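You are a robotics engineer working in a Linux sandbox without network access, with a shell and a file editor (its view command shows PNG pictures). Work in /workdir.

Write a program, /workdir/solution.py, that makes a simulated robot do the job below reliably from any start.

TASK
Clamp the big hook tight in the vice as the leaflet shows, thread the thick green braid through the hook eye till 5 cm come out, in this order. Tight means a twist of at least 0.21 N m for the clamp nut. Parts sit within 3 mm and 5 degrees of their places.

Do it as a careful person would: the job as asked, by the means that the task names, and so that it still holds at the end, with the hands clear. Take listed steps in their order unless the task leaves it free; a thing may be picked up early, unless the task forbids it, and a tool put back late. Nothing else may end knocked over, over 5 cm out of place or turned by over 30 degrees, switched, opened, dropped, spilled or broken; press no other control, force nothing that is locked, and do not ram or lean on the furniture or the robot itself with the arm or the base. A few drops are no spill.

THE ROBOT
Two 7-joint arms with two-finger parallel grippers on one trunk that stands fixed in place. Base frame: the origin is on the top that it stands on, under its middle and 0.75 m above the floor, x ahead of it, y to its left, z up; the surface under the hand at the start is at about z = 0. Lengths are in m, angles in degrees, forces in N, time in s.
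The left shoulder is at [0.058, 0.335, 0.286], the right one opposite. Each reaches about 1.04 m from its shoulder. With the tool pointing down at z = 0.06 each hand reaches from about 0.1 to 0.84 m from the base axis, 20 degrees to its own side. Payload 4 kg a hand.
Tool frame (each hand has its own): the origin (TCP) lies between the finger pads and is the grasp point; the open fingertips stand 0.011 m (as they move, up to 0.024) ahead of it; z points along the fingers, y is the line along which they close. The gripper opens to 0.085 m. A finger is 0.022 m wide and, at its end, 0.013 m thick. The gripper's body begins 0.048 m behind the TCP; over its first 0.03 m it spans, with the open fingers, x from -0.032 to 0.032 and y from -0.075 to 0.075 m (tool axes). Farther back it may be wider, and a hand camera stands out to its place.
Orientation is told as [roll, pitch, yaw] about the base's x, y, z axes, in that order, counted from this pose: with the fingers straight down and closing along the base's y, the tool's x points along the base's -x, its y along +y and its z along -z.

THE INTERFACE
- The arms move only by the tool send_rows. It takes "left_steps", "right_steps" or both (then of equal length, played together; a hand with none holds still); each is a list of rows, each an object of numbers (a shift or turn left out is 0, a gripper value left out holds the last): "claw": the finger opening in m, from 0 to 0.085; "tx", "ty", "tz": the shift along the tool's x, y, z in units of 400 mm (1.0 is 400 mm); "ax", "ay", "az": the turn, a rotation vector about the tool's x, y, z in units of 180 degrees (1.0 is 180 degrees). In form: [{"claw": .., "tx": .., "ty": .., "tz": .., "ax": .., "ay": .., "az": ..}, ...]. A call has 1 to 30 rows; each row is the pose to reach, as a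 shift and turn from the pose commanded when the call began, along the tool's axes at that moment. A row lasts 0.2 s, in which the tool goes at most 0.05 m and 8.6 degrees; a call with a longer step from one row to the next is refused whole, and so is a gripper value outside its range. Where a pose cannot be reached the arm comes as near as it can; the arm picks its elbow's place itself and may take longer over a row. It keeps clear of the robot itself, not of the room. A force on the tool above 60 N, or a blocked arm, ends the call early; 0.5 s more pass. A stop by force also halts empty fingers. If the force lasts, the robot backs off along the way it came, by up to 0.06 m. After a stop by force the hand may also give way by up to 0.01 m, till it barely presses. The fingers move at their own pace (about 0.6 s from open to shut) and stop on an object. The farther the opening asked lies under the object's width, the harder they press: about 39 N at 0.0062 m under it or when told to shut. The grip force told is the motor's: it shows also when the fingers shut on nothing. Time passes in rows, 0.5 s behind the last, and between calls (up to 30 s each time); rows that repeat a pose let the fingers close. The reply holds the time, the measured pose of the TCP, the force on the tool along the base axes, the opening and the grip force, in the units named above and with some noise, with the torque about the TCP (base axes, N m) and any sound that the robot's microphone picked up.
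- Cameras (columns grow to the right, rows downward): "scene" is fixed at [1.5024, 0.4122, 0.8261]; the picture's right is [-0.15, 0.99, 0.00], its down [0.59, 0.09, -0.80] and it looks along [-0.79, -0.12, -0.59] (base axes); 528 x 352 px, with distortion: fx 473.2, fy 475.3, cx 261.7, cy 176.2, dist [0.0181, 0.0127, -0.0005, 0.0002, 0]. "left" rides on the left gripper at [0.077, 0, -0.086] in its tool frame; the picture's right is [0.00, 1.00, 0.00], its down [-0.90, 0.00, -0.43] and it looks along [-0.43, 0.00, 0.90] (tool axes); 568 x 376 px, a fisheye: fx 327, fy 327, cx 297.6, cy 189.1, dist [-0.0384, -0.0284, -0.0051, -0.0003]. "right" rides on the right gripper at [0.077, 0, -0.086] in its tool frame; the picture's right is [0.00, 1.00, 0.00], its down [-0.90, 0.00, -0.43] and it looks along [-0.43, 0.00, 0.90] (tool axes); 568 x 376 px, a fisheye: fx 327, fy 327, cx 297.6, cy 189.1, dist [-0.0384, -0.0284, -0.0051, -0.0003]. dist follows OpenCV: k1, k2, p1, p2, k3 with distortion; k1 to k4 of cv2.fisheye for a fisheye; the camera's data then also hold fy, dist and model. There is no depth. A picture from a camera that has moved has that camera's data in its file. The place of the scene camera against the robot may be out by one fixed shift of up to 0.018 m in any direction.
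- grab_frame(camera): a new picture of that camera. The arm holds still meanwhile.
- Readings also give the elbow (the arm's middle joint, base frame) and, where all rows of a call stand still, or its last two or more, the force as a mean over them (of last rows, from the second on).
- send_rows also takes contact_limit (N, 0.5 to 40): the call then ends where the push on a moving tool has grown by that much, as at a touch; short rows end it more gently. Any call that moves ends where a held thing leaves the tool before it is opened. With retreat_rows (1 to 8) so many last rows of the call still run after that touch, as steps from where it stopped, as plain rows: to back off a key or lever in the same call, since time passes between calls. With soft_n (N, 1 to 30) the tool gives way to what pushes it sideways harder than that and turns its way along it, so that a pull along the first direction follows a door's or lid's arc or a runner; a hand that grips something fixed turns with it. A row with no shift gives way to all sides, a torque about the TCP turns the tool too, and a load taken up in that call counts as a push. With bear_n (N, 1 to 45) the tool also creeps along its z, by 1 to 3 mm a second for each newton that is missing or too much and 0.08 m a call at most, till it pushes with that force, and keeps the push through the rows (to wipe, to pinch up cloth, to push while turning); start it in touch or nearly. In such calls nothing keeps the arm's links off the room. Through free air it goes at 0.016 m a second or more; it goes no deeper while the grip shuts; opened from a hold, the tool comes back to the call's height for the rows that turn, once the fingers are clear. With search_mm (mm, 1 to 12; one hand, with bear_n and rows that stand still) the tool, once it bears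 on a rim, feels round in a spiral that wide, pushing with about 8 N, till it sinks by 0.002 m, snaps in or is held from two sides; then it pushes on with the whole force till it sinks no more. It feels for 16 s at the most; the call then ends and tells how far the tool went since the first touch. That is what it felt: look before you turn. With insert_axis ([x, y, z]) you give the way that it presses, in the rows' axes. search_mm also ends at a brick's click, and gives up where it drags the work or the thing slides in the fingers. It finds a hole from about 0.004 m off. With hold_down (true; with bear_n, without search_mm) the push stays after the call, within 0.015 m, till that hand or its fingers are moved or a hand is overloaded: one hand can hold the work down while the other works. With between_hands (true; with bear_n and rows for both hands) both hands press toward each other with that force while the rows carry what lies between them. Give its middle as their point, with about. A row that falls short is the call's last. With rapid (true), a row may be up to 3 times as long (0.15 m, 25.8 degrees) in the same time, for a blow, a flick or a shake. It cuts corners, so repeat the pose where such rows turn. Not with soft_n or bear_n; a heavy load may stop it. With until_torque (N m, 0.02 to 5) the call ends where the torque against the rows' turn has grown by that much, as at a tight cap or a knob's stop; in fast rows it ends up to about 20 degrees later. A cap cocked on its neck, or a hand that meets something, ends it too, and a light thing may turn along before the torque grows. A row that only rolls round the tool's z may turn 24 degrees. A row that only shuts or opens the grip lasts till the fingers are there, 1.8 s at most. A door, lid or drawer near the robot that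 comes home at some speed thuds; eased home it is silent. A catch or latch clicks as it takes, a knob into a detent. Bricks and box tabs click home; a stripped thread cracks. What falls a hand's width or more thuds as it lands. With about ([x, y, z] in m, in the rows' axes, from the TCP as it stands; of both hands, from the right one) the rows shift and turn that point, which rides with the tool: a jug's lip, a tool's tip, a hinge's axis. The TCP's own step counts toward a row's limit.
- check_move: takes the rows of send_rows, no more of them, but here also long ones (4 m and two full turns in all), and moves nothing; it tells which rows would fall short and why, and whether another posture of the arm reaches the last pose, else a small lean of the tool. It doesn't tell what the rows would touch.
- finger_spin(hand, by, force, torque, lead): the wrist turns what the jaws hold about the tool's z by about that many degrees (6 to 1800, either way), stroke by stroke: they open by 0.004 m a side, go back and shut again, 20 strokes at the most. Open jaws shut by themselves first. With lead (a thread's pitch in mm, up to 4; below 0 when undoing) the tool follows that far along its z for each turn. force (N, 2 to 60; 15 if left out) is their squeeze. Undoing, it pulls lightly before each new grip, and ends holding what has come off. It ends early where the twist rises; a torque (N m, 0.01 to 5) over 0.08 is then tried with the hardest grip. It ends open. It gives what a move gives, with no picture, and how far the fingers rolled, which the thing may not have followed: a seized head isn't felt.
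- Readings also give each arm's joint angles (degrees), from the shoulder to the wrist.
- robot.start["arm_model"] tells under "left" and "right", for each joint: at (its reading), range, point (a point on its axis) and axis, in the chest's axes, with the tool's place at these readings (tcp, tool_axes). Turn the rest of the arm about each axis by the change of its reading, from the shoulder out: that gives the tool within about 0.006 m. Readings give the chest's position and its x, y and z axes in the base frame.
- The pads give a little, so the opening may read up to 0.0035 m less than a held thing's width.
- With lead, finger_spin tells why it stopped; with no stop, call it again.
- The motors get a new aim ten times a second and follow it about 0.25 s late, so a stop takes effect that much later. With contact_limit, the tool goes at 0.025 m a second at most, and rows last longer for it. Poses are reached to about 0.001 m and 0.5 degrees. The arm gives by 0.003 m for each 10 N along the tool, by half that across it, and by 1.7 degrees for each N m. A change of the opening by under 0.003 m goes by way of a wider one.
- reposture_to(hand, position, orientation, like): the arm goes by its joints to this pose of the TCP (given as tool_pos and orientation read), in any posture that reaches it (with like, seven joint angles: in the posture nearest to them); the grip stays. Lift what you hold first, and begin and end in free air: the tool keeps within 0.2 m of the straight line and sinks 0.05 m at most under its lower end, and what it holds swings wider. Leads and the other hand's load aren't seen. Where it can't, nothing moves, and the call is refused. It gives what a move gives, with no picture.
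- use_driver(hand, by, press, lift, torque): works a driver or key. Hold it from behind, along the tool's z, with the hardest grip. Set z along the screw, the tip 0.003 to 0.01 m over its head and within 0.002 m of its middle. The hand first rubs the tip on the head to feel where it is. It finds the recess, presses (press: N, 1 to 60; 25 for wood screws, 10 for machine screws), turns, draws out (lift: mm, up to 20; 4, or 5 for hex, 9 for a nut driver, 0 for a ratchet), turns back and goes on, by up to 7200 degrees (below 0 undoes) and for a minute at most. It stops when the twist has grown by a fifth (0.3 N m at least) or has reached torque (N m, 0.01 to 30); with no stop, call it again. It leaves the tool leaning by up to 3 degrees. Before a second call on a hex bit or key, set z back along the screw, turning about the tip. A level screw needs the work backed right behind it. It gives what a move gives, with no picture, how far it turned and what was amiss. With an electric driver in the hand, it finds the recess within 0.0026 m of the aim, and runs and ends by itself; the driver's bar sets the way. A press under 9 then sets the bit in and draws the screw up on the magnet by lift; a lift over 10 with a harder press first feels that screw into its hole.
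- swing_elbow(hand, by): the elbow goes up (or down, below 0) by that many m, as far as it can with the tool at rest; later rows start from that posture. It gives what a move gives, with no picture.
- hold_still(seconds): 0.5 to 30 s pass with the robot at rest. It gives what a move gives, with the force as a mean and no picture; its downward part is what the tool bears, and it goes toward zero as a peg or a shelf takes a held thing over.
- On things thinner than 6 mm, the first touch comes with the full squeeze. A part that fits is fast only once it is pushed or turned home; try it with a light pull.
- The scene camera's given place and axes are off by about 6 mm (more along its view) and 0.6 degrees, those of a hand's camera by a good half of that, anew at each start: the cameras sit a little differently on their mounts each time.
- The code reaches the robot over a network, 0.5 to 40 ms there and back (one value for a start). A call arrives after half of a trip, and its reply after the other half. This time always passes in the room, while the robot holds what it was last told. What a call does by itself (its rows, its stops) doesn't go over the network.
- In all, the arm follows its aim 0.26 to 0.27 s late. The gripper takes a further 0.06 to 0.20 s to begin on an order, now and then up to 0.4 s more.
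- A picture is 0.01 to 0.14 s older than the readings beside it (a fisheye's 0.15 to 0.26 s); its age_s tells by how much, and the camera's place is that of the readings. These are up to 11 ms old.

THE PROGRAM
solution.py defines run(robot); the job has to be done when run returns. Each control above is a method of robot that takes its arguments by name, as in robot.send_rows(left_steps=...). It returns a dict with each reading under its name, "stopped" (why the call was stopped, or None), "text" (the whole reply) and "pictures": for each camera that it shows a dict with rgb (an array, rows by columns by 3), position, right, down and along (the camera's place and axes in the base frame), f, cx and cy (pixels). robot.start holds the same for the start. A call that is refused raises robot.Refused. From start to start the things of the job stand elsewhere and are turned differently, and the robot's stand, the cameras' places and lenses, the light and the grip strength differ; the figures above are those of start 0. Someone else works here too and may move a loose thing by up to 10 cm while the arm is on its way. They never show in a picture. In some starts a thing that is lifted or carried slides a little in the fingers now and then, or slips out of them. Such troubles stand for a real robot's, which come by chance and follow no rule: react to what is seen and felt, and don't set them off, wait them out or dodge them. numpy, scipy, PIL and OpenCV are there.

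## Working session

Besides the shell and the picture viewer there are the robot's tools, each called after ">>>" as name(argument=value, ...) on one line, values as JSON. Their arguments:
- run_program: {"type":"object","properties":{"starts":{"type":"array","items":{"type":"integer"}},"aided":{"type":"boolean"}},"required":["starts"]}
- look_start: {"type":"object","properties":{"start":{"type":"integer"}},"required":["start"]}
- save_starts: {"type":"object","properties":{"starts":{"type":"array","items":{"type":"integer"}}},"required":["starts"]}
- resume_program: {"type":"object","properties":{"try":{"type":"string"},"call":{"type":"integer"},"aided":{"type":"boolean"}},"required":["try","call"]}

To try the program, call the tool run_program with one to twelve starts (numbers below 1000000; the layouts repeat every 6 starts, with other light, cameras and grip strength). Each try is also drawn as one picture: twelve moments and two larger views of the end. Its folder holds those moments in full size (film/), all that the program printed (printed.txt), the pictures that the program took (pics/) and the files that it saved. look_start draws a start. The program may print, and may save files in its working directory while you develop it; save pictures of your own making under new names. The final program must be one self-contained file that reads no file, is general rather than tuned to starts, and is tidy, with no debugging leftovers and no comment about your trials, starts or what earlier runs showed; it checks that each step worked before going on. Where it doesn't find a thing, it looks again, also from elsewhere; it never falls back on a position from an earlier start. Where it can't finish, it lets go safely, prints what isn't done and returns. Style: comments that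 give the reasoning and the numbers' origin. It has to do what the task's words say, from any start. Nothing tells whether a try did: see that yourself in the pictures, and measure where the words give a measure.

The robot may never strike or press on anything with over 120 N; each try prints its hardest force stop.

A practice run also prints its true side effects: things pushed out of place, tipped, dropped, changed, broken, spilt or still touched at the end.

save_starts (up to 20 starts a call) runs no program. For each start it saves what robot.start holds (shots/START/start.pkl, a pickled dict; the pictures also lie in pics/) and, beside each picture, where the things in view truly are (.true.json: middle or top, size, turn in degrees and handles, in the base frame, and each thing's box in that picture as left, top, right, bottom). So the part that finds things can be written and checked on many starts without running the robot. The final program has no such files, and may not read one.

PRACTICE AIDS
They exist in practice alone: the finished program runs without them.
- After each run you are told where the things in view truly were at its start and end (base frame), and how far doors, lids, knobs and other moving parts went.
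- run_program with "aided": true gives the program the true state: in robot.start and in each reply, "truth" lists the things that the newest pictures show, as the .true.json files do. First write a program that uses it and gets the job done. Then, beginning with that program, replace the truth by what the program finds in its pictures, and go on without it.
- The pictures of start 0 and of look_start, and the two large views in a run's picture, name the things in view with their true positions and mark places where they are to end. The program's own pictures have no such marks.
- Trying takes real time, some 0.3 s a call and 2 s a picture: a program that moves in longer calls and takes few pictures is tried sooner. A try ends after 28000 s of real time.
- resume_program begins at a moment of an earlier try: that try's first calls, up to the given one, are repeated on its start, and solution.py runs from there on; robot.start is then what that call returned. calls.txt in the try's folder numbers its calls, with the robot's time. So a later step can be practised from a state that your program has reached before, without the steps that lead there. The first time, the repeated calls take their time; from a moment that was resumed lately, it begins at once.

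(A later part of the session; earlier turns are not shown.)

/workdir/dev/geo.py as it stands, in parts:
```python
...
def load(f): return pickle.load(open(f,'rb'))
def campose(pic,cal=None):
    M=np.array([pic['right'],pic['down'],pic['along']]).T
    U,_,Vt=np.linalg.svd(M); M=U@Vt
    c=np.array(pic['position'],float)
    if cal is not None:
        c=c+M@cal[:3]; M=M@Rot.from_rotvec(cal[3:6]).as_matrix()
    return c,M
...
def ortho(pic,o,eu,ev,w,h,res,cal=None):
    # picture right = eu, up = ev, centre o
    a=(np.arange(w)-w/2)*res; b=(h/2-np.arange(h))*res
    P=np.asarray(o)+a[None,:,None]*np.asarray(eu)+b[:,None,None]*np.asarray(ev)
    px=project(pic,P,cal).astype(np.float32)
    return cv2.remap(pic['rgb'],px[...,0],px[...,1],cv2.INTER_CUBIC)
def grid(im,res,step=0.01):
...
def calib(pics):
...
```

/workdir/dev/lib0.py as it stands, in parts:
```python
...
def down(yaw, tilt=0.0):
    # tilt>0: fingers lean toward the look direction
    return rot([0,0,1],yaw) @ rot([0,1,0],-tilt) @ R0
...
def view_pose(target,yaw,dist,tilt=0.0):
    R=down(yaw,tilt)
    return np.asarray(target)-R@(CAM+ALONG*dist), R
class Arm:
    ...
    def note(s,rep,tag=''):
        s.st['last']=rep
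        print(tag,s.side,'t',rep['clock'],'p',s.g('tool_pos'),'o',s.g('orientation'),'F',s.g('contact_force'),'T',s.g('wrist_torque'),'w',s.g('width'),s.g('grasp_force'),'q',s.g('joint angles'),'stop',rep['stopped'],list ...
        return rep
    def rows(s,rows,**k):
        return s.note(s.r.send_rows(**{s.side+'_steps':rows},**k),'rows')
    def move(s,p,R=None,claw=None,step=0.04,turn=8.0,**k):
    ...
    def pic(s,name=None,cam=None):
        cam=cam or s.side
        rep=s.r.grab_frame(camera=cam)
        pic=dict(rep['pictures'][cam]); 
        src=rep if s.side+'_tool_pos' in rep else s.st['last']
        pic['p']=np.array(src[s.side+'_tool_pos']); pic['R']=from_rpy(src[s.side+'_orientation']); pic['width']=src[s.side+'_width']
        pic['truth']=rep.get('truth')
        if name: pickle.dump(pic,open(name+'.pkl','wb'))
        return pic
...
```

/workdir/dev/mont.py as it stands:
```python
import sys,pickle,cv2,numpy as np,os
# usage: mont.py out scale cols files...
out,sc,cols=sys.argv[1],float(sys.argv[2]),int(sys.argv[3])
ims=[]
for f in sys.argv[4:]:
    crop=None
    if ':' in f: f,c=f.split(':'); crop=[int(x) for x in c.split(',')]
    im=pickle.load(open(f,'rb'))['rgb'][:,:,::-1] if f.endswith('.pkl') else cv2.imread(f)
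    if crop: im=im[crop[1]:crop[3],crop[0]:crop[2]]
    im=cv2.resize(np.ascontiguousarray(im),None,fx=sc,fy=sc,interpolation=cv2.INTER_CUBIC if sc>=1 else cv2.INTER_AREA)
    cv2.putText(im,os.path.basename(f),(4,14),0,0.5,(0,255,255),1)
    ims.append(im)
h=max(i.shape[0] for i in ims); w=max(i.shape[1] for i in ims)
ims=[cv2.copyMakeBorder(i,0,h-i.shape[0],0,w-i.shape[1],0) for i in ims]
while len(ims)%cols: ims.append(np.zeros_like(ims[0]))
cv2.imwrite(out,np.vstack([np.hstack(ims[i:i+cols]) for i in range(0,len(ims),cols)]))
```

View /workdir/v/a.png

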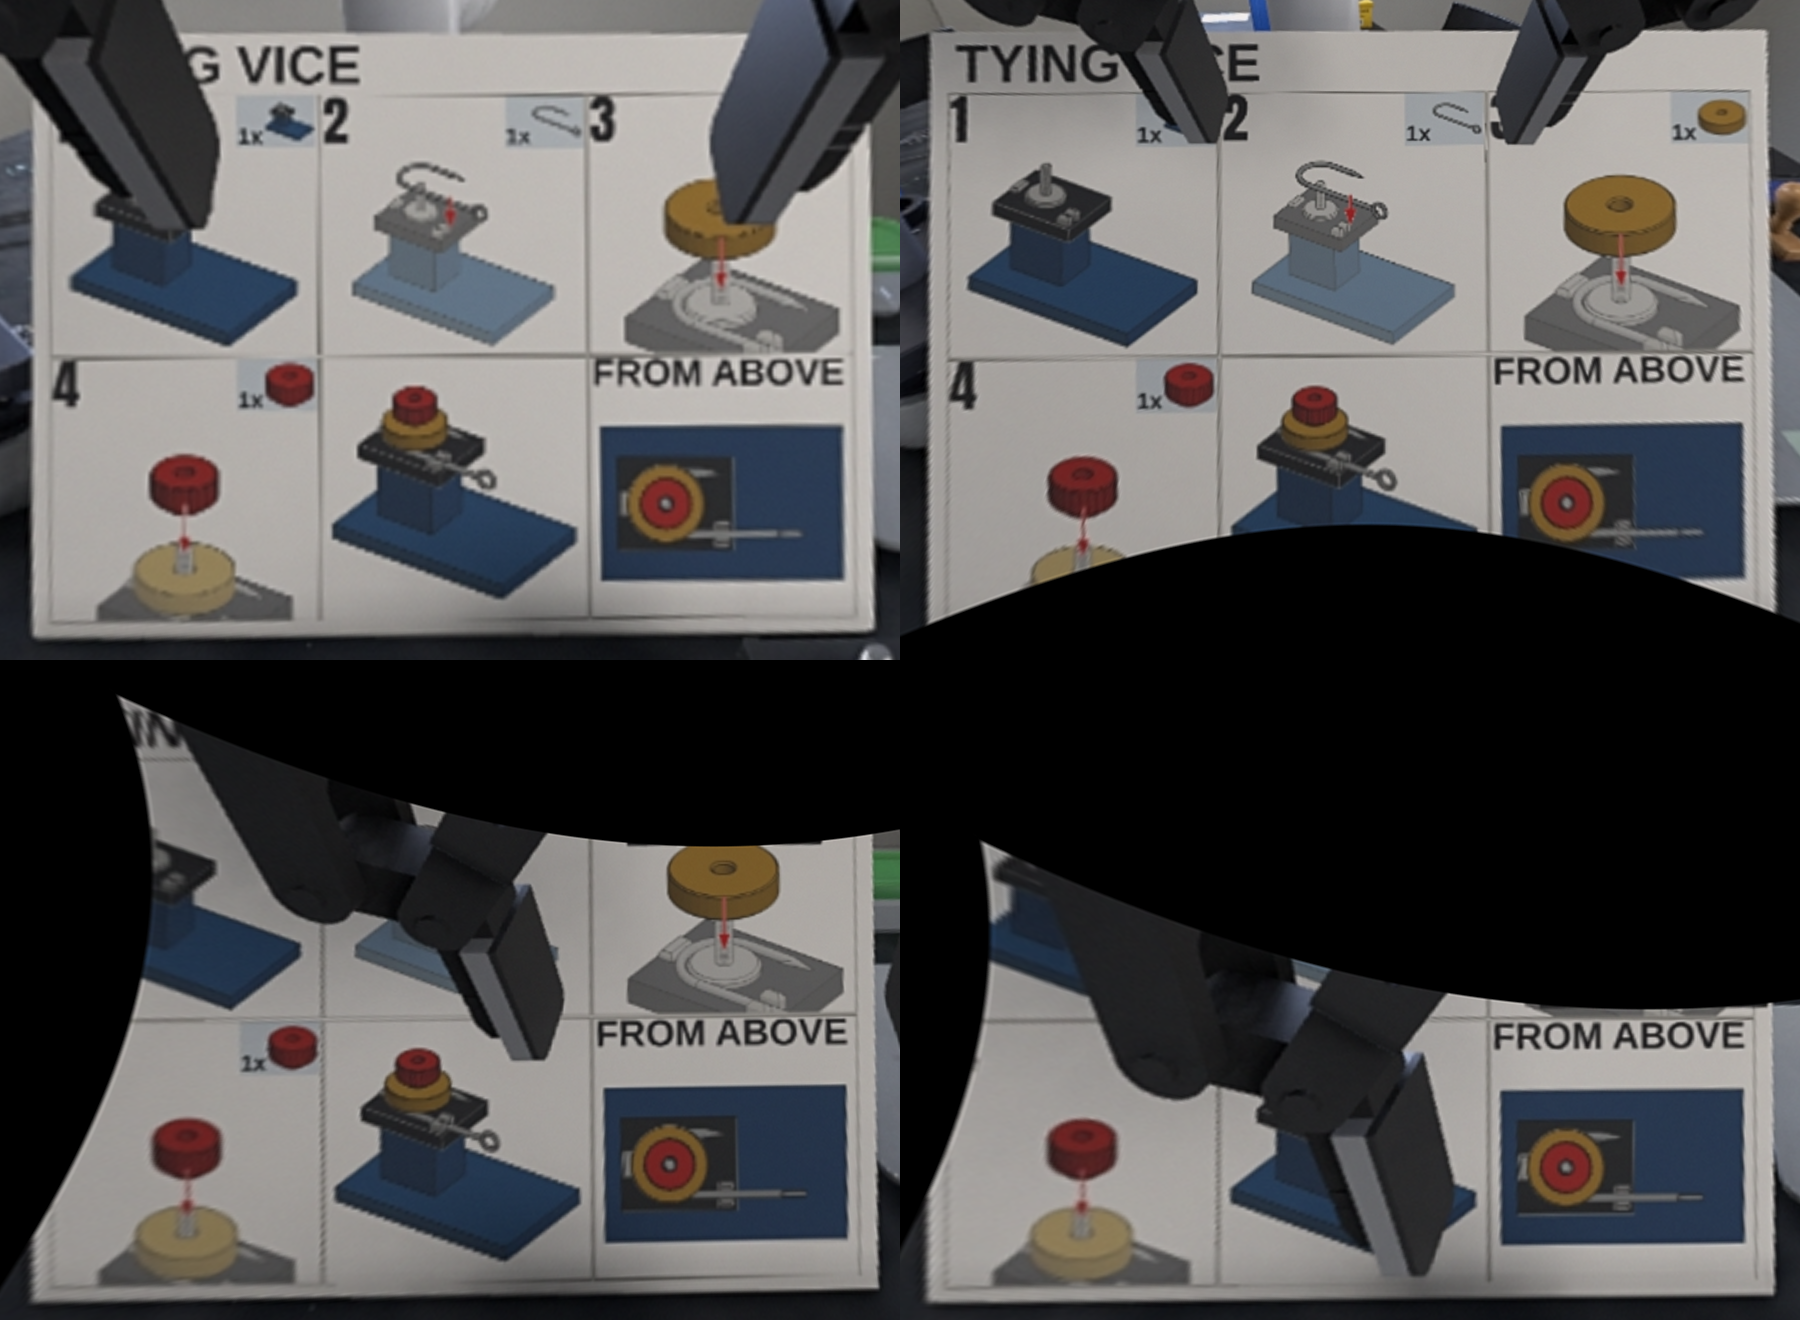

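```bash
cd /workdir/dev && python3 - <<'EOF'
s=open('lib0.py').read()
s=s.replace("""        cam=cam or s.side
""","""        cam=cam or s.side
        s.note(s.r.hold_still(seconds=0.6),'still')
""")
open('lib0.py','w').write(s)
EOF
cat > e2.py <<'EOF'
def run(robot):
    st={'last':robot.start}; L=Arm(robot,'left',st); Rr=Arm(robot,'right',st)
    u=np.array([.7071,.7071,0]); v=np.array([-.7071,.7071,0]); z=np.array([0,0,1.])
    vice=np.array([0.495,0.177,0])
    Rr.move([0.4,-0.25,0.33],down(-60))
    print('--- accuracy')
    for k in range(3):
        L.rows([dict(tx=-0.05),dict(tx=-0.1)]); L.note(robot.hold_still(seconds=0.5),'still'); L.note(robot.hold_still(seconds=2),'still')
        L.rows([dict(tx=0.05),dict(tx=0.1)]); L.note(robot.hold_still(seconds=0.5),'still')
    for k in range(6):
        L.rows([dict(ty=0.0005/0.4)]*3)
    for k in range(4):
        L.rows([dict(ty=0)]*3)
    print(st['last']['text'])
    head=vice-0.035*u+0.08*z
    L.move([0.55,0.3,0.28],down(-90))
    for i,(yaw,d,t) in enumerate([(-45,0.2,-10),(-45,0.24,0),(-90,0.2,0),(-135,0.19,0),(-135,0.19,-25),(-180,0.19,0),(-225,0.19,0),(-225,0.18,-25),(-225,0.19,15),(-270,0.19,0),(-315,0.19,0),(-315,0.18,35)]):
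        p,R=view_pose(head,yaw,d,t); L.move(p,R); L.pic(f'vice{i:02d}')
    hook=np.array([0.658,0.279,0.023])
    L.move([0.6,0.3,0.25],down(-230))
    for i,(yaw,d,t) in enumerate([(-230,0.17,-25),(-230,0.17,0),(-140,0.17,-25),(-140,0.17,0),(-50,0.17,0),(-50,0.17,30)]):
        p,R=view_pose(hook,yaw,d,t); L.move(p,R); L.pic(f'hook{i}')
    p,R=view_pose([0.77,0.375,0.02],-50,0.17,10); L.move(p,R); L.pic('disc0')
    p,R=view_pose([0.77,0.375,0.02],-140,0.17,0); L.move(p,R); L.pic('disc1')
    p,R=view_pose([0.73,0.465,0.02],-140,0.17,0); L.move(p,R); L.pic('braid1')
    p,R=view_pose([0.73,0.465,0.02],-50,0.16,0); L.move(p,R); L.pic('braid0')
    p,R=view_pose([0.73,0.465,0.02],-50,0.18,30); L.move(p,R); L.pic('braid2')
    p,R=view_pose([0.68,0.37,0.02],-50,0.32,0); L.move(p,R); L.pic('board0')
EOF
cat lib0.py e2.py > ../solution.py
```

```text
(no output)
```

>>> run_program(starts=[0], aided=true)

```text
start 0: the program ran to its end; ended at 111 s after 100 calls; force stops 0; side effects: none; picture: runs/003_start0/film.png
truly, at the start (base frame, m): big hook middle [0.658, 0.279, 0.023], turned 40.0 degrees; clamp disc middle [0.746, 0.354, 0.015], turned 40.0 degrees; clamp nut middle [0.8, 0.399, 0.019], turned 40.0 degrees; thick green braid middle [0.634, 0.391, 0.012]; hook eye top [0.705, 0.294, 0.023], turned 40.0 degrees; rubber stamp middle [0.431, 0.629, 0.039], turned 135.0 degrees; vice leaflet middle [0.24, 0.184, 0.133], turned 45.0 degrees; lid middle [0.279, 0.633, 0.059], turned 45.0 degrees; batch card middle [0.527, 0.647, 0.0], turned 45.0 degrees; tying vice middle [0.495, 0.177, 0.053], turned 45.0 degrees; kitchen scale middle [0.417, 0.445, 0.009], turned 45.0 degrees; batch card middle [0.601, 0.566, 0.0], turned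 49.0 degrees; ink pad middle [0.453, 0.742, 0.008], turned 45.0 degrees; kitchen scale tare button middle [0.517, 0.423, 0.019], slid to -0.0 (shut 0.0, open 0.002); rig tub middle [0.279, 0.633, 0.03], turned 45.0 degrees; ink pad lid middle [0.401, 0.794, 0.016], turned to 180.0 degrees (shut 0.0, open 180.0)
truly, at the end (base frame, m): big hook middle [0.658, 0.279, 0.023], turned 40.0 degrees; clamp disc middle [0.746, 0.354, 0.015], turned 40.0 degrees; clamp nut middle [0.8, 0.399, 0.019], turned 40.0 degrees; thick green braid middle [0.634, 0.391, 0.012]; hook eye top [0.705, 0.294, 0.023], turned 40.0 degrees; vice parts board middle [0.68, 0.37, 0.011], turned 40.0 degrees; kitchen scale tare button middle [0.517, 0.423, 0.019], slid to -0.0 (shut 0.0, open 0.002); batch card middle [0.601, 0.566, 0.0], turned 49.0 degrees; kitchen scale middle [0.417, 0.445, 0.009], turned 45.0 degrees; batch card middle [0.527, 0.647, 0.0], turned 45.0 degrees; tying vice middle [0.495, 0.177, 0.053], turned 45.0 degrees; rubber stamp middle [0.431, 0.629, 0.039], turned 135.0 degrees; ink pad middle [0.453, 0.742, 0.008], turned 45.0 degrees
truly, parts that move: kitchen scale tare button slides from 0 (shut) to 2 (open) mm: -0 at the start, -0 to -0 on the way, -0 at the end; ink pad lid turns from 0 (shut) to 180 (open) degrees: 180 at the start, 180 to 180 on the way, 180 at the end; hook box lid turns from 0 (shut) to 160 (open) degrees: -0 at the start, -0 to -0 on the way, -0 at the end
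9, 0.0843] o [0.3, -29.7, -50.3] F [-0.1, 1.1, 0.8] T [-0.05, -0.04, -0.03] w 0.085 0.1 q [-11.2, 42.9, -0.7, 97.2, -48.7, 34.3, -79.3] stop None []
still left t 92.2 p [0.6387, 0.3029, 0.0839] o [0.1, -29.7, -50.3] F [0.1, -0.8, -0.4] T [0.04, 0.01, 0.02] w 0.085 0.0 q [-11.3, 43.0, -0.7, 97.2, -48.8, 34.4, -79.2] stop None []
rows left t 93.8 p [0.7644, 0.3795, 0.0877] o [-0.4, -10.0, -50.0] F [-0.2, 0.3, 0.8] T [-0.02, -0.01, -0.02] w 0.085 0.0 q [-1.6, 63.4, 20.2, 43.2, -28.3, 72.0, -111.6] stop None []
still left t 94.9 p [0.7648, 0.3794, 0.0879] o [-0.2, -10.2, -50.0] F [-0.2, 0.1, -0.2] T [0.01, 0.02, -0.01] w 0.085 0.1 q [-1.6, 63.2, 20.1, 43.5, -28.4, 71.7, -111.5] stop None []
rows left t 97.9 p [0.7679, 0.3735, 0.0856] o [-0.1, 0.1, -139.9] F [-1.2, -0.4, -0.5] T [-0.01, 0.04, 0.01] w 0.085 0.1 q [-1.2, 70.2, 12.0, 25.9, -11.2, 84.3, -33.6] stop None []
still left t 99.0 p [0.7678, 0.3739, 0.0858] o [-0.1, 0.1, -139.7] F [-0.3, 0.1, 0.2] T [0.01, 0.02, -0.01] w 0.085 0.0 q [-1.3, 70.1, 12.0, 26.0, -11.2, 84.3, -33.8] stop None []
rows left t 100.2 p [0.7268, 0.4623, 0.0903] o [0.1, 0.0, -140.1] F [-0.3, 0.8, 0.8] T [-0.04, 0.0, 0.0] w 0.085 0.1 q [-7.9, 63.0, 11.3, 41.4, -10.4, 76.2, -24.3] stop None []
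still left t 101.3 p [0.7266, 0.4623, 0.0902] o [-0.1, 0.0, -140.2] F [-0.2, -0.3, 0.0] T [-0.01, 0.01, -0.03] w 0.085 0.2 q [-7.8, 63.0, 11.4, 41.4, -10.3, 76.4, -24.2] stop None []
rows left t 104.3 p [0.7354, 0.4597, 0.0763] o [0.2, -0.1, -49.8] F [-0.1, -0.2, -0.2] T [0.04, 0.0, 0.03] w 0.085 0.0 q [-3.4, 66.0, 26.3, 39.8, -24.5, 77.7, -109.9] stop None []
still left t 105.5 p [0.7355, 0.4595, 0.0765] o [0.2, -0.1, -50.0] F [0.0, 1.9, -0.3] T [-0.01, 0.01, -0.01] w 0.085 0.0 q [-3.4, 66.0, 26.3, 39.7, -24.4, 77.7, -109.8] stop None []
rows left t 106.9 p [0.7042, 0.4928, 0.086] o [-0.1, -29.9, -50.2] F [-0.2, -0.6, 0.5] T [0.02, 0.02, -0.01] w 0.085 0.0 q [-23.6, 55.8, 8.2, 66.7, -43.2, 59.2, -78.6] stop None []
still left t 108.0 p [0.704, 0.4941, 0.0858] o [-0.2, -29.8, -50.0] F [1.2, -0.9, -0.4] T [-0.03, -0.01, -0.01] w 0.085 0.0 q [-23.6, 55.9, 8.3, 66.6, -43.1, 59.3, -78.7] stop None []
rows left t 109.6 p [0.6421, 0.416, 0.2213] o [0.0, -0.2, -49.8] F [0.7, 0.7, -1.1] T [0.0, -0.02, 0.0] w 0.085 0.0 q [4.2, 43.3, 27.9, 61.3, -19.2, 79.5, -109.7] stop None []
still left t 110.7 p [0.6421, 0.4163, 0.2218] o [-0.2, -0.2, -49.8] F [0.8, 0.5, -0.4] T [0.01, 0.01, 0.02] w 0.085 0.0 q [4.0, 43.3, 27.8, 61.1, -19.2, 79.7, -109.6] stop None []
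```

```bash
cd /workdir; D=runs/003_start0; head -50 $D/printed.txt | cut -c1-200; cd dev; python3 -c "
from geo import *
import glob
np.set_printoptions(precision=2,suppress=True,linewidth=160)
D='../runs/003_start0/'
L=[load(f) for f in sorted(glob.glob(D+'*.pkl'))]
cl=calib(L); calib(L[::2]); calib(L[1::2])
for p in L:
    c,M=campose(p); print(p['R'].T@(c-p['p'])*1e3, np.degrees(Rot.from_matrix(p['R'].T@M).as_rotvec()),p['age_s'])
"; cd ..; python3 dev/mont.py v/a.png 1 3 $D/vice*.pkl;  python3 dev/mont.py v/b.png 1 3 $D/{hook,disc,braid,board}*.pkl
```

```text
rows right t 2.3 p [0.3981, -0.25, 0.3296] o [0.3, 0.2, -60.3] F [-0.5, 0.7, -0.1] T [0.02, 0.01, -0.03] w 0.0853 0.0 q [28.3, 5.0, 17.1, 97.2, -1.8, 77.8, 108.8] stop None []
--- accuracy
rows left t 3.4 p [0.5037, 0.588, 0.2629] o [0.0, 0.0, -0.1] F [-0.7, 0.2, 0.3] T [0.0, 0.03, -0.01] w 0.085 0.0 q [-15.8, 30.7, 24.9, 75.4, -12.7, 76.6, -139.4] stop None []
still left t 4.5 p [0.5036, 0.588, 0.2629] o [0.0, -0.1, 0.0] F [0.3, -0.1, 0.6] T [0.01, 0.0, 0.01] w 0.085 0.1 q [-15.8, 30.6, 24.9, 75.5, -12.7, 76.5, -139.5] stop None []
still left t 7.0 p [0.5036, 0.588, 0.2628] o [0.0, -0.1, 0.0] F [0.8, 0.0, 0.1] T [0.01, 0.01, 0.0] w 0.085 0.0 q [-15.8, 30.6, 24.9, 75.5, -12.7, 76.5, -139.5] stop None []
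rows left t 8.0 p [0.4619, 0.5885, 0.2619] o [0.0, -0.2, 0.0] F [-0.9, -0.6, -0.2] T [0.02, 0.0, -0.03] w 0.085 0.0 q [-16.3, 25.8, 25.7, 83.5, -11.5, 73.1, -136.9] stop None []
still left t 9.0 p [0.4619, 0.5883, 0.2619] o [0.0, -0.1, 0.0] F [0.3, 0.0, -0.4] T [-0.01, -0.02, -0.01] w 0.085 0.1 q [-16.2, 25.9, 25.7, 83.4, -11.4, 73.2, -136.9] stop None []
rows left t 10.1 p [0.5019, 0.5871, 0.2623] o [0.0, 0.0, -0.1] F [-0.2, -0.5, 0.1] T [0.0, -0.02, 0.04] w 0.085 0.1 q [-15.4, 30.4, 25.4, 76.0, -12.9, 76.4, -139.3] stop None []
still left t 11.1 p [0.5018, 0.5872, 0.2625] o [0.0, -0.1, 0.0] F [0.4, -1.1, 0.4] T [-0.02, 0.0, 0.02] w 0.085 0.0 q [-15.4, 30.4, 25.4, 76.1, -12.9, 76.3, -139.2] stop None []
still left t 13.7 p [0.5018, 0.5872, 0.2625] o [0.0, -0.1, 0.0] F [0.3, -0.1, 0.8] T [0.01, 0.0, -0.03] w 0.085 0.0 q [-15.4, 30.4, 25.4, 76.1, -12.9, 76.3, -139.3] stop None []
rows left t 14.6 p [0.4626, 0.5874, 0.2624] o [0.0, -0.2, 0.0] F [1.0, -0.1, -0.4] T [-0.02, 0.0, -0.02] w 0.085 0.0 q [-15.9, 25.9, 26.2, 83.4, -11.7, 73.2, -136.9] stop None []
still left t 15.6 p [0.4631, 0.5872, 0.2621] o [0.0, -0.1, 0.0] F [-0.1, 0.0, 0.0] T [-0.03, 0.01, 0.01] w 0.085 0.0 q [-15.8, 26.0, 26.2, 83.3, -11.7, 73.3, -136.9] stop None []
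rows left t 16.6 p [0.5027, 0.5865, 0.2612] o [0.0, 0.1, 0.0] F [0.6, 0.6, 0.1] T [0.01, 0.02, 0.0] w 0.085 0.2 q [-15.0, 30.7, 25.8, 76.0, -13.1, 76.4, -139.2] stop None []
still left t 17.6 p [0.5033, 0.5866, 0.2619] o [0.0, -0.1, 0.0] F [-0.1, -0.1, 0.6] T [-0.01, 0.0, 0.01] w 0.085 0.1 q [-15.1, 30.6, 25.8, 75.9, -13.2, 76.3, -139.2] stop None []
still left t 20.1 p [0.5033, 0.5866, 0.2619] o [0.0, -0.1, 0.0] F [-0.2, -0.3, -0.7] T [0.01, -0.02, -0.01] w 0.085 0.0 q [-15.0, 30.6, 25.8, 75.9, -13.2, 76.3, -139.2] stop None []
rows left t 21.1 p [0.464, 0.5883, 0.2614] o [0.0, -0.2, 0.0] F [0.5, 0.3, 0.0] T [-0.01, 0.01, 0.0] w 0.085 0.1 q [-15.6, 26.2, 26.6, 83.3, -12.0, 73.1, -136.6] stop None []
still left t 22.1 p [0.4635, 0.588, 0.2607] o [0.0, -0.1, 0.0] F [0.1, 0.6, -0.8] T [0.0, -0.04, 0.0] w 0.085 0.2 q [-15.6, 26.2, 26.6, 83.4, -11.9, 73.2, -136.7] stop None []
rows left t 23.3 p [0.4632, 0.5889, 0.261] o [0.0, -0.1, 0.0] F [-0.1, -0.5, 0.6] T [0.03, -0.01, 0.0] w 0.085 0.1 q [-15.7, 26.2, 26.6, 83.2, -12.0, 73.3, -136.5] stop None []
rows left t 24.4 p [0.4634, 0.5891, 0.2621] o [0.0, -0.1, 0.0] F [-0.4, 0.0, -0.7] T [0.0, 0.0, -0.03] w 0.085 0.2 q [-15.7, 26.2, 26.7, 83.1, -11.9, 73.4, -136.6] stop None []
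rows left t 25.6 p [0.4633, 0.5891, 0.262] o [0.0, -0.1, 0.0] F [-0.4, 0.5, 0.4] T [-0.01, 0.0, -0.01] w 0.085 0.1 q [-15.7, 26.2, 26.7, 83.1, -11.9, 73.4, -136.6] stop None []
rows left t 26.8 p [0.4637, 0.5905, 0.2621] o [0.0, -0.1, 0.0] F [0.8, 0.0, 0.3] T [-0.01, 0.02, -0.02] w 0.085 0.0 q [-15.9, 26.3, 26.7, 82.9, -12.0, 73.5, -136.4] stop None []
rows left t 27.9 p [0.4637, 0.5905, 0.2621] o [0.0, -0.1, 0.0] F [-0.9, 0.0, -0.2] T [0.02, 0.02, 0.02] w 0.085 0.0 q [-15.9, 26.3, 26.7, 82.9, -12.0, 73.5, -136.4] stop None []
rows left t 29.1 p [0.4632, 0.5915, 0.2624] o [0.0, -0.1, 0.0] F [-0.1, -0.2, -0.2] T [0.02, -0.02, -0.03] w 0.085 0.1 q [-16.0, 26.4, 26.7, 82.7, -12.0, 73.6, -136.3] stop None []
rows left t 30.2 p [0.4633, 0.5915, 0.2625] o [0.0, -0.1, 0.0] F [-0.7, 0.7, 0.3] T [-0.02, -0.01, 0.0] w 0.085 0.1 q [-16.0, 26.4, 26.7, 82.7, -12.0, 73.6, -136.3] stop None []
rows left t 31.4 p [0.4633, 0.5915, 0.2625] o [0.0, -0.1, 0.0] F [-0.1, 0.3, 0.6] T [0.01, 0.04, -0.03] w 0.085 0.0 q [-16.0, 26.4, 26.7, 82.7, -12.0, 73.6, -136.3] stop None []
rows left t 32.5 p [0.4633, 0.5915, 0.2625] o [0.0, -0.1, 0.0] F [-0.3, 0.0, -0.9] T [-0.02, 0.0, -0.01] w 0.085 0.0 q [-16.0, 26.4, 26.7, 82.7, -12.0, 73.6, -136.3] stop None []
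rows left t 33.7 p [0.4633, 0.5915, 0.2625] o [0.0, -0.1, 0.0] F [-0.7, -0.1, 0.4] T [0.0, 0.0, 0.0] w 0.085 0.0 q [-16.0, 26.4, 26.7, 82.7, -12.0, 73.6, -136.3] stop None []
clock: 33.7
left_tool_pos: [0.4633, 0.5915, 0.2625]
left_orientation: [0.0, -0.1, 0.0]
left_contact_force: [-0.7, -0.1, 0.4]
left_mean force: [0.04, -0.08, -0.18]
left_wrist_torque: [0.0, 0.0, 0.0]
left_width: 0.085
left_grasp_force: 0.0
left_joint angles: [-16.0, 26.4, 26.7, 82.7, -12.0, 73.6, -136.3]
left_elbow: [0.2428, 0.3877, 0.6592]
right_tool_pos: [0.3983, -0.249, 0.3296]
right_orientation: [0.2, 0.1, -60.1]
right_contact_force: [-0.4, 0.3, -0.7]
right_mean force: [0.15, 0.02, -0.01]
right_wrist_torque: [-0.01, 0.0, -0.01]
right_width: 0.0853
right_grasp_force: 0.0
right_joint angles: [28.4, 5.1, 17.0, 97.2, -1.7, 77.8, 108.8]
right_elbow: [0.0956, -0.3171, 0.7037]
left joints allow a turn about the tool's z of: [360.0, -80.0]
chest position: [-0.0, 0.0, 0.2859]
chest axes: [[1.0, 0.0, 0.0], [0.0, 1.0, 0.0], [0.0, 0.0, 1.0]]
rows left t 36.6 p [0.5514, 0.2993, 0.2799] o [0.0, 0.4, -90.2] F [-0.8, -0.5, 0.1] T [0.01, -0.04, 0.03] w 0.085 0.0 q [4.6, 26.3, 1.6, 77.2, -0.3, 76.6, -93.0] stop None []
2079 12606 med 0.21656983505066943 cal mm [ 3.83 -0.93  1.06] deg [-0.2   0.04  0.17] sd [0.06 0.05 0.2  0.19 0.25 0.32]
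551 3078 med 0.19166668574594578 cal mm [ 3.94 -1.03  1.04] deg [-0.21  0.02  0.22] sd [0.12 0.07 0.35 0.32 0.46 0.71]
311 2861 med 0.2648152831972192 cal mm [ 3.74 -0.31  0.93] deg [-0.15  0.03  0.29] sd [0.14 0.2  0.35 0.57 0.57 0.81]
[ 77.32   0.49 -86.97] [-19.9  -20.04  88.45] 0.219
[ 77.2    0.07 -87.04] [-19.84 -20.08  88.37] 0.224
[ 77.17  -0.29 -86.9 ] [-20.08 -20.11  88.44] 0.228
[ 76.79   0.24 -86.96] [-19.95 -20.05  88.37] 0.216
[ 76.97   0.38 -87.21] [-19.88 -20.09  88.39] 0.219
[ 77.3   -0.68 -86.96] [-20.07 -20.03  88.42] 0.225
[ 76.64  -0.54 -86.98] [-20.01 -19.91  88.41] 0.222
[ 76.13  -0.19 -87.17] [-20.08 -19.92  88.41] 0.208
[ 77.3   -0.43 -86.87] [-20.07 -20.1   88.42] 0.224
[ 76.94  -0.58 -86.76] [-20.12 -20.08  88.4 ] 0.211
[ 77.2    0.39 -87.17] [-19.89 -20.01  88.41] 0.207
[ 77.08   0.24 -86.9 ] [-20.   -20.03  88.31] 0.21
[ 77.33   0.08 -86.9 ] [-19.92 -20.02  88.41] 0.224
[ 77.2    0.3  -86.97] [-19.89 -20.03  88.41] 0.225
[ 77.35  -0.   -86.84] [-19.96 -20.13  88.39] 0.219
[ 77.44  -0.66 -86.66] [-20.07 -20.07  88.4 ] 0.222
[ 77.29  -0.56 -86.48] [-20.02 -20.07  88.43] 0.215
[ 76.85  -0.54 -86.97] [-20.15 -20.03  88.47] 0.219
[ 76.56  -0.35 -86.97] [-20.12 -19.93  88.47] 0.222
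[ 76.75  -0.41 -87.08] [-20.11 -19.94  88.4 ] 0.215
[ 76.09  -0.34 -86.82] [-20.05 -19.95  88.46] 0.215
[ 76.24  -0.05 -87.1 ] [-20.02 -19.91  88.46] 0.208
[ 76.56   0.34 -86.97] [-19.88 -19.87  88.44] 0.235
[ 76.08   0.05 -86.5 ] [-19.96 -19.9   88.41] 0.239
```

View /workdir/v/a.png

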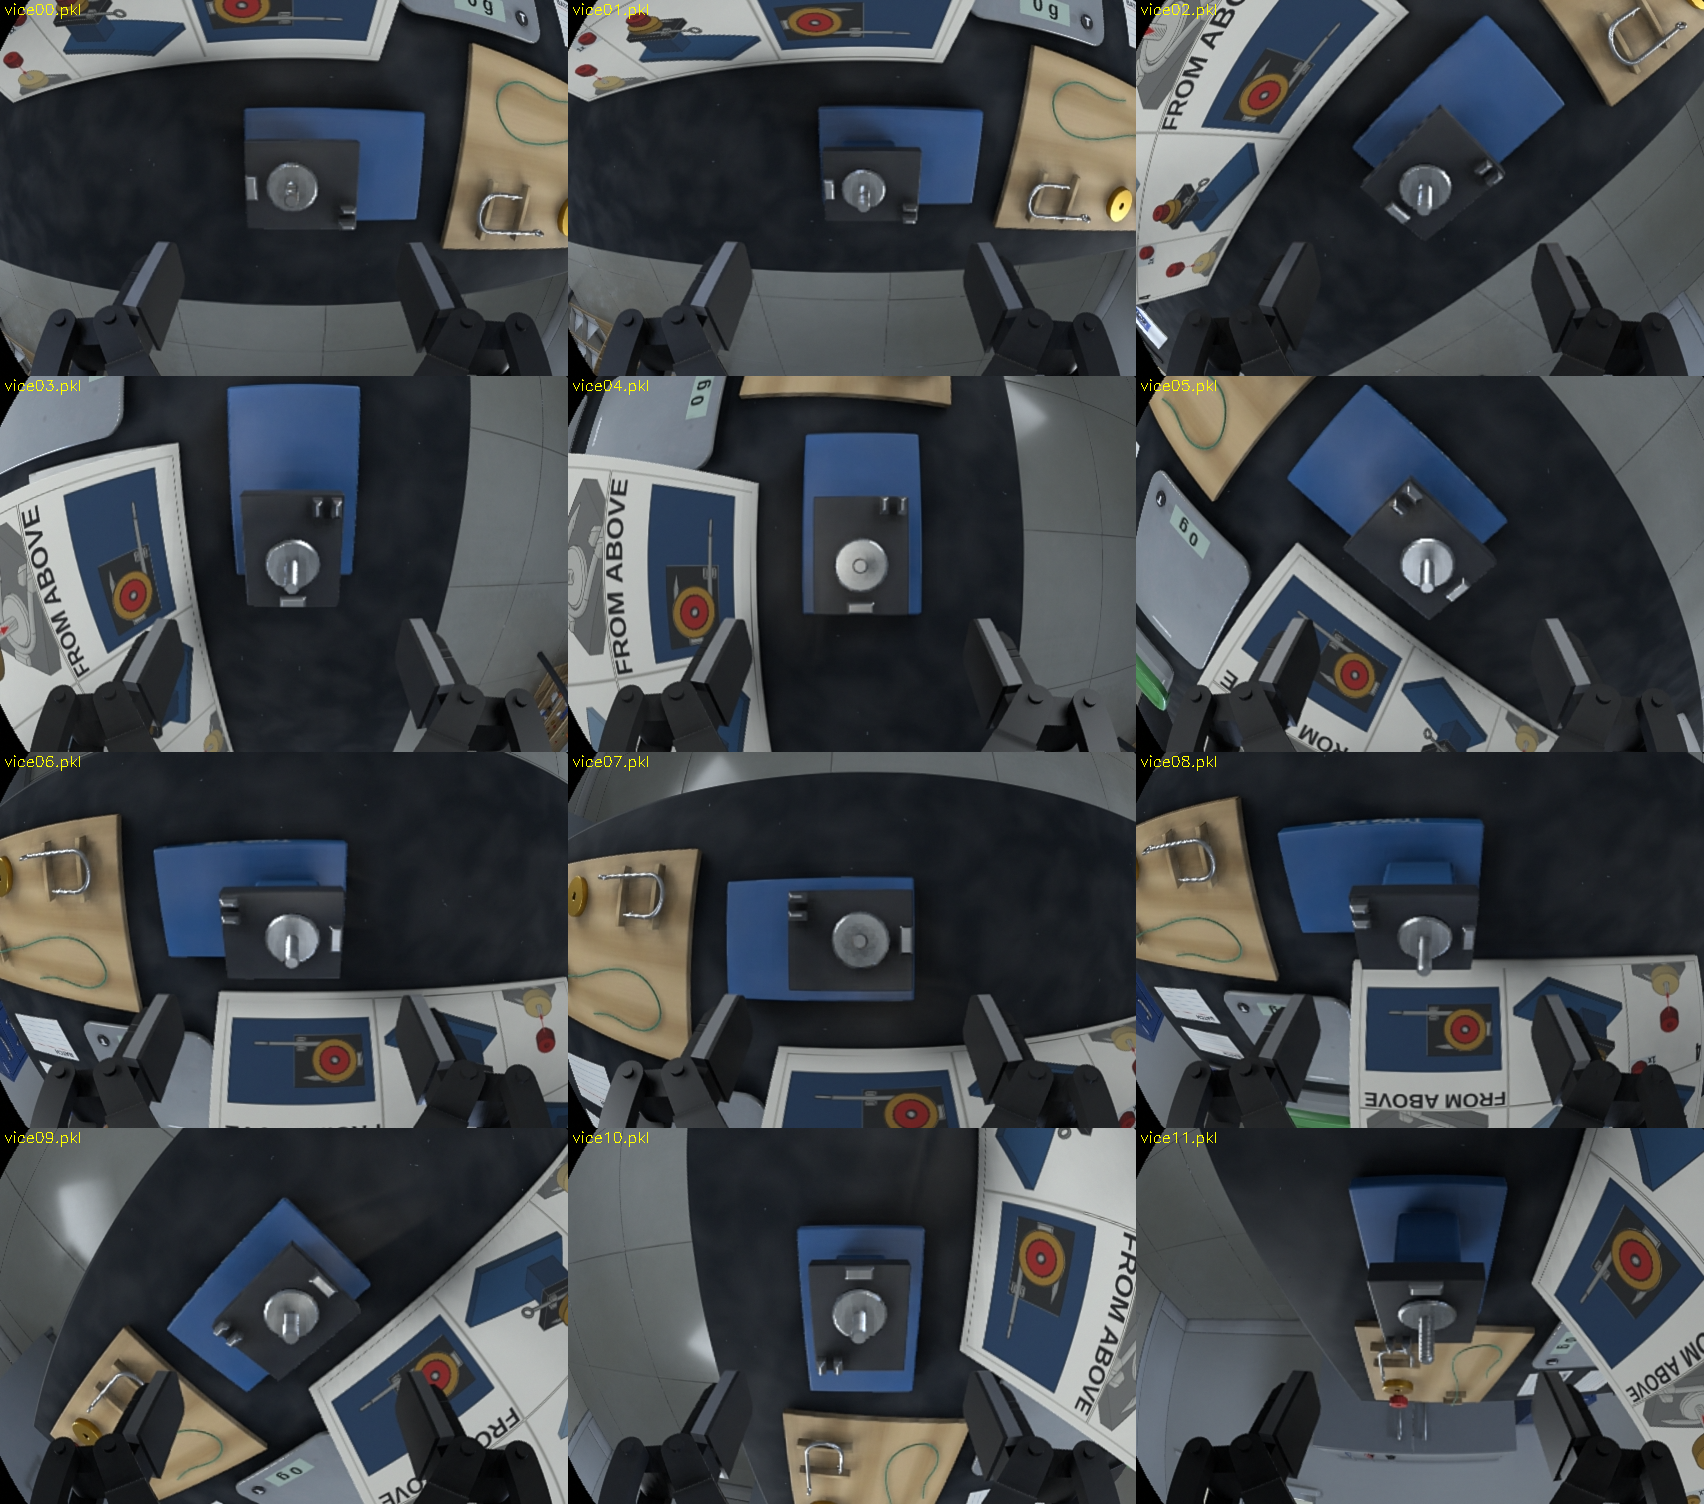

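View /workdir/v/b.png

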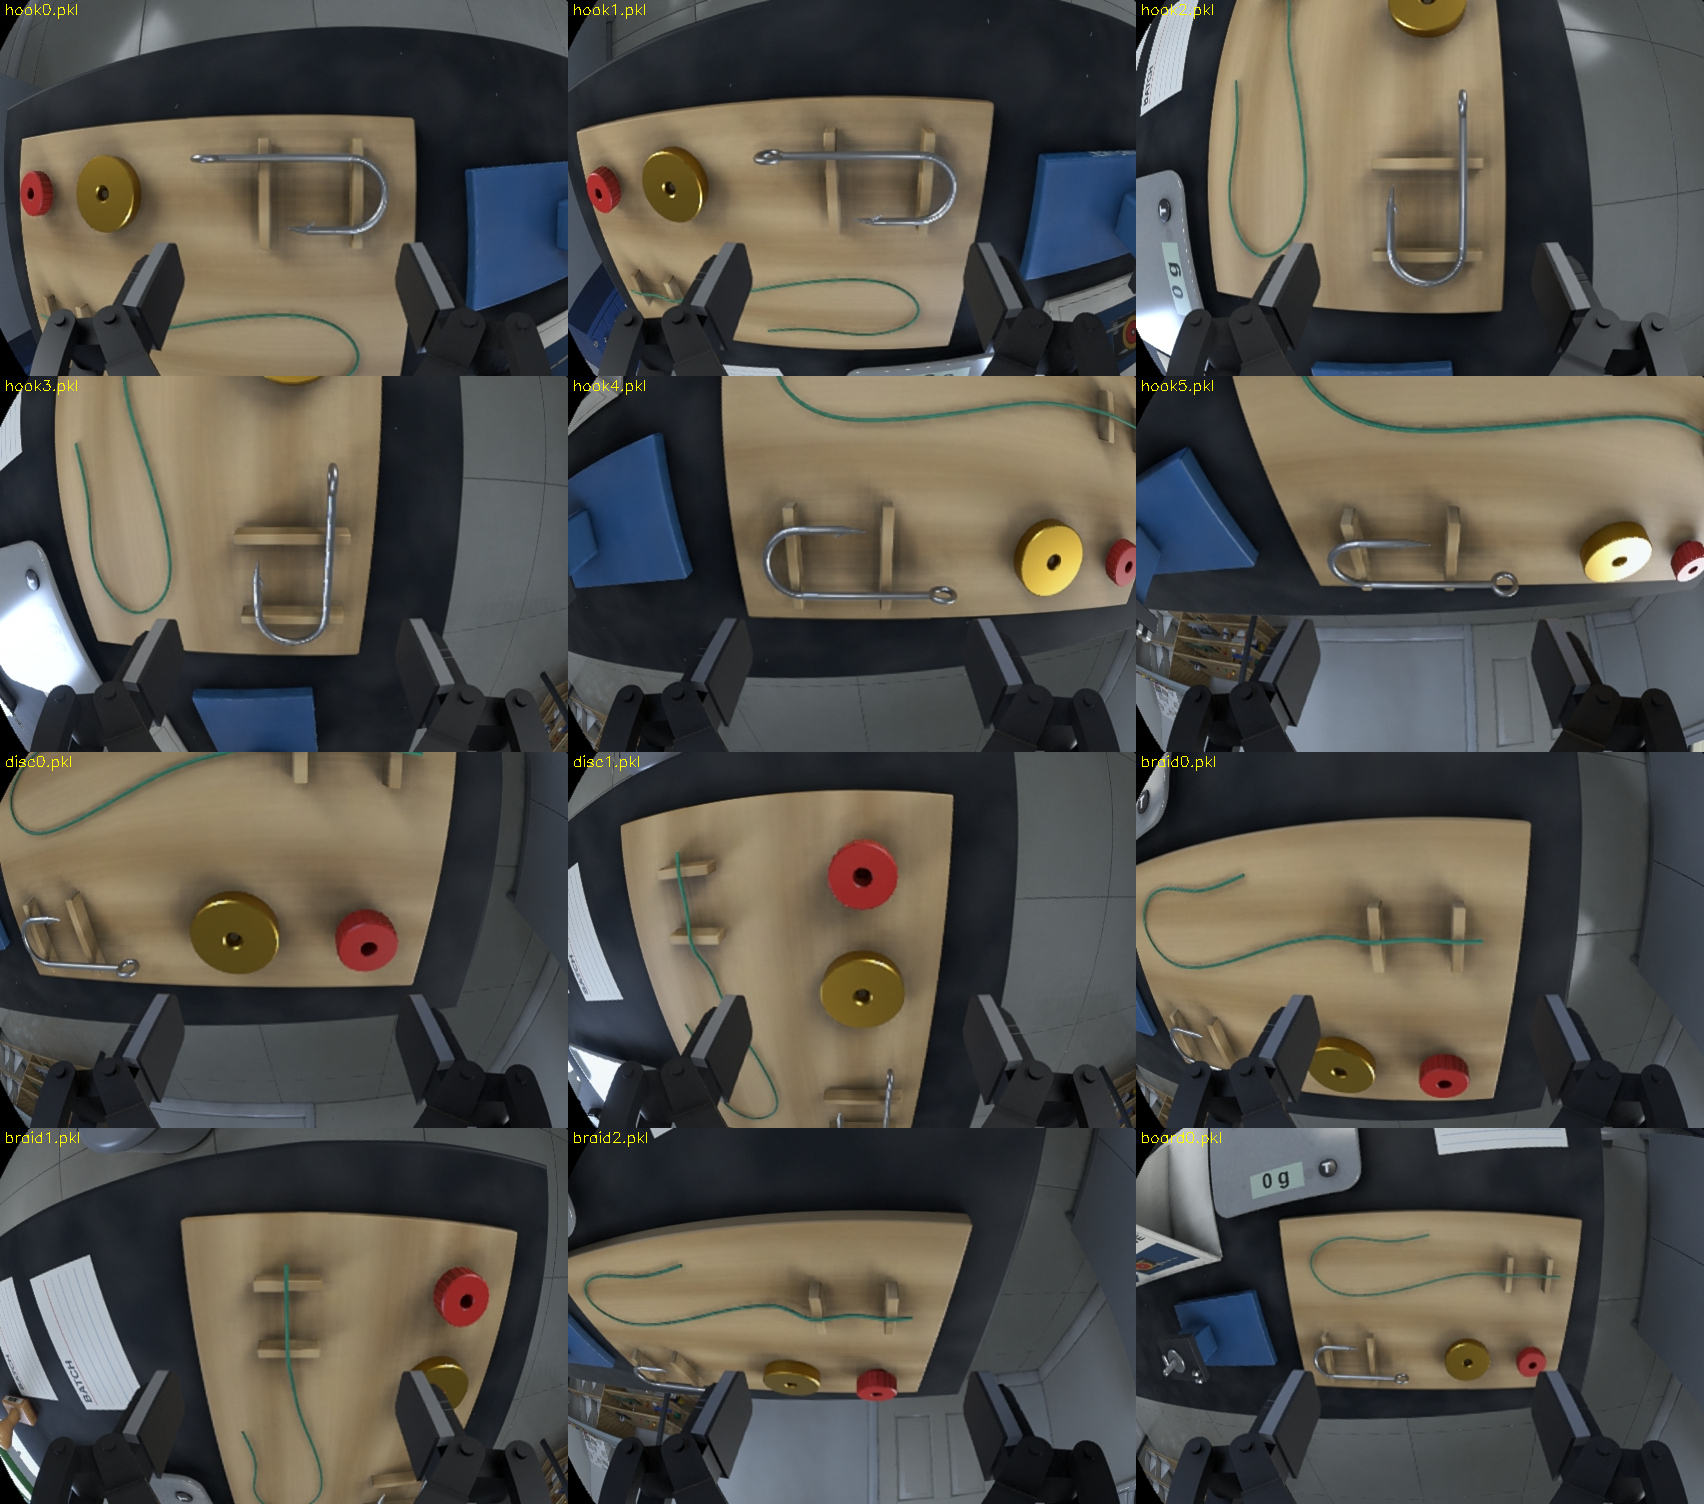

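```bash
cd /workdir/dev; cat > t2.py <<'EOF'
from geo import *
import glob
D='../runs/003_start0/'
cal=np.r_[np.array([3.83,-0.93,1.06])*1e-3,np.radians([-0.2,0.04,0.17])]
u=np.array([.70711,.70711,0]); v=np.array([-.70711,.70711,0]); z=np.array([0,0,1.])
V=np.array([0.495,0.177,0])
res=0.00012
def O(n,o,eu,ev,w=850,h=620): return grid(ortho(load(D+n+'.pkl'),o,eu,ev,w,h,res,cal),res,0.005)
st=V-0.035*u
ims=[O('vice04',st+0.01*u+0.076*z,u,v),O('vice07',st+0.01*u+0.076*z,u,v),O('vice08',st+0.08*z+0.01*u,u,z),O('vice11',st+0.08*z,v,z),O('vice03',st+0.01*u+0.076*z,u,v),O('vice10',st+0.01*u+0.076*z,u,v)]
cv2.imwrite('../v/a.png',np.vstack([np.hstack(ims[i:i+2]) for i in (0,2,4)])[:,:,::-1])
a=np.radians(40); u=np.array([np.cos(a),np.sin(a),0]); v=np.cross(z,u)
H=np.array([0.658,0.279,0.023]); res=0.00014
ims=[O('hook0',H,u,v,850,500),O('hook2',H,u,v,850,500),O('hook4',H,u,v,850,500),O('hook5',H-0.0195*v,u,z,850,500),O('disc1',np.array([0.746,0.354,0.021]),u,v,850,500),O('disc1',np.array([0.8,0.399,0.028]),u,v,850,500)]
cv2.imwrite('../v/b.png',np.vstack([np.hstack(ims[i:i+2]) for i in (0,2,4)])[:,:,::-1])
EOF
python3 t2.py
```

```text
(no output)
```

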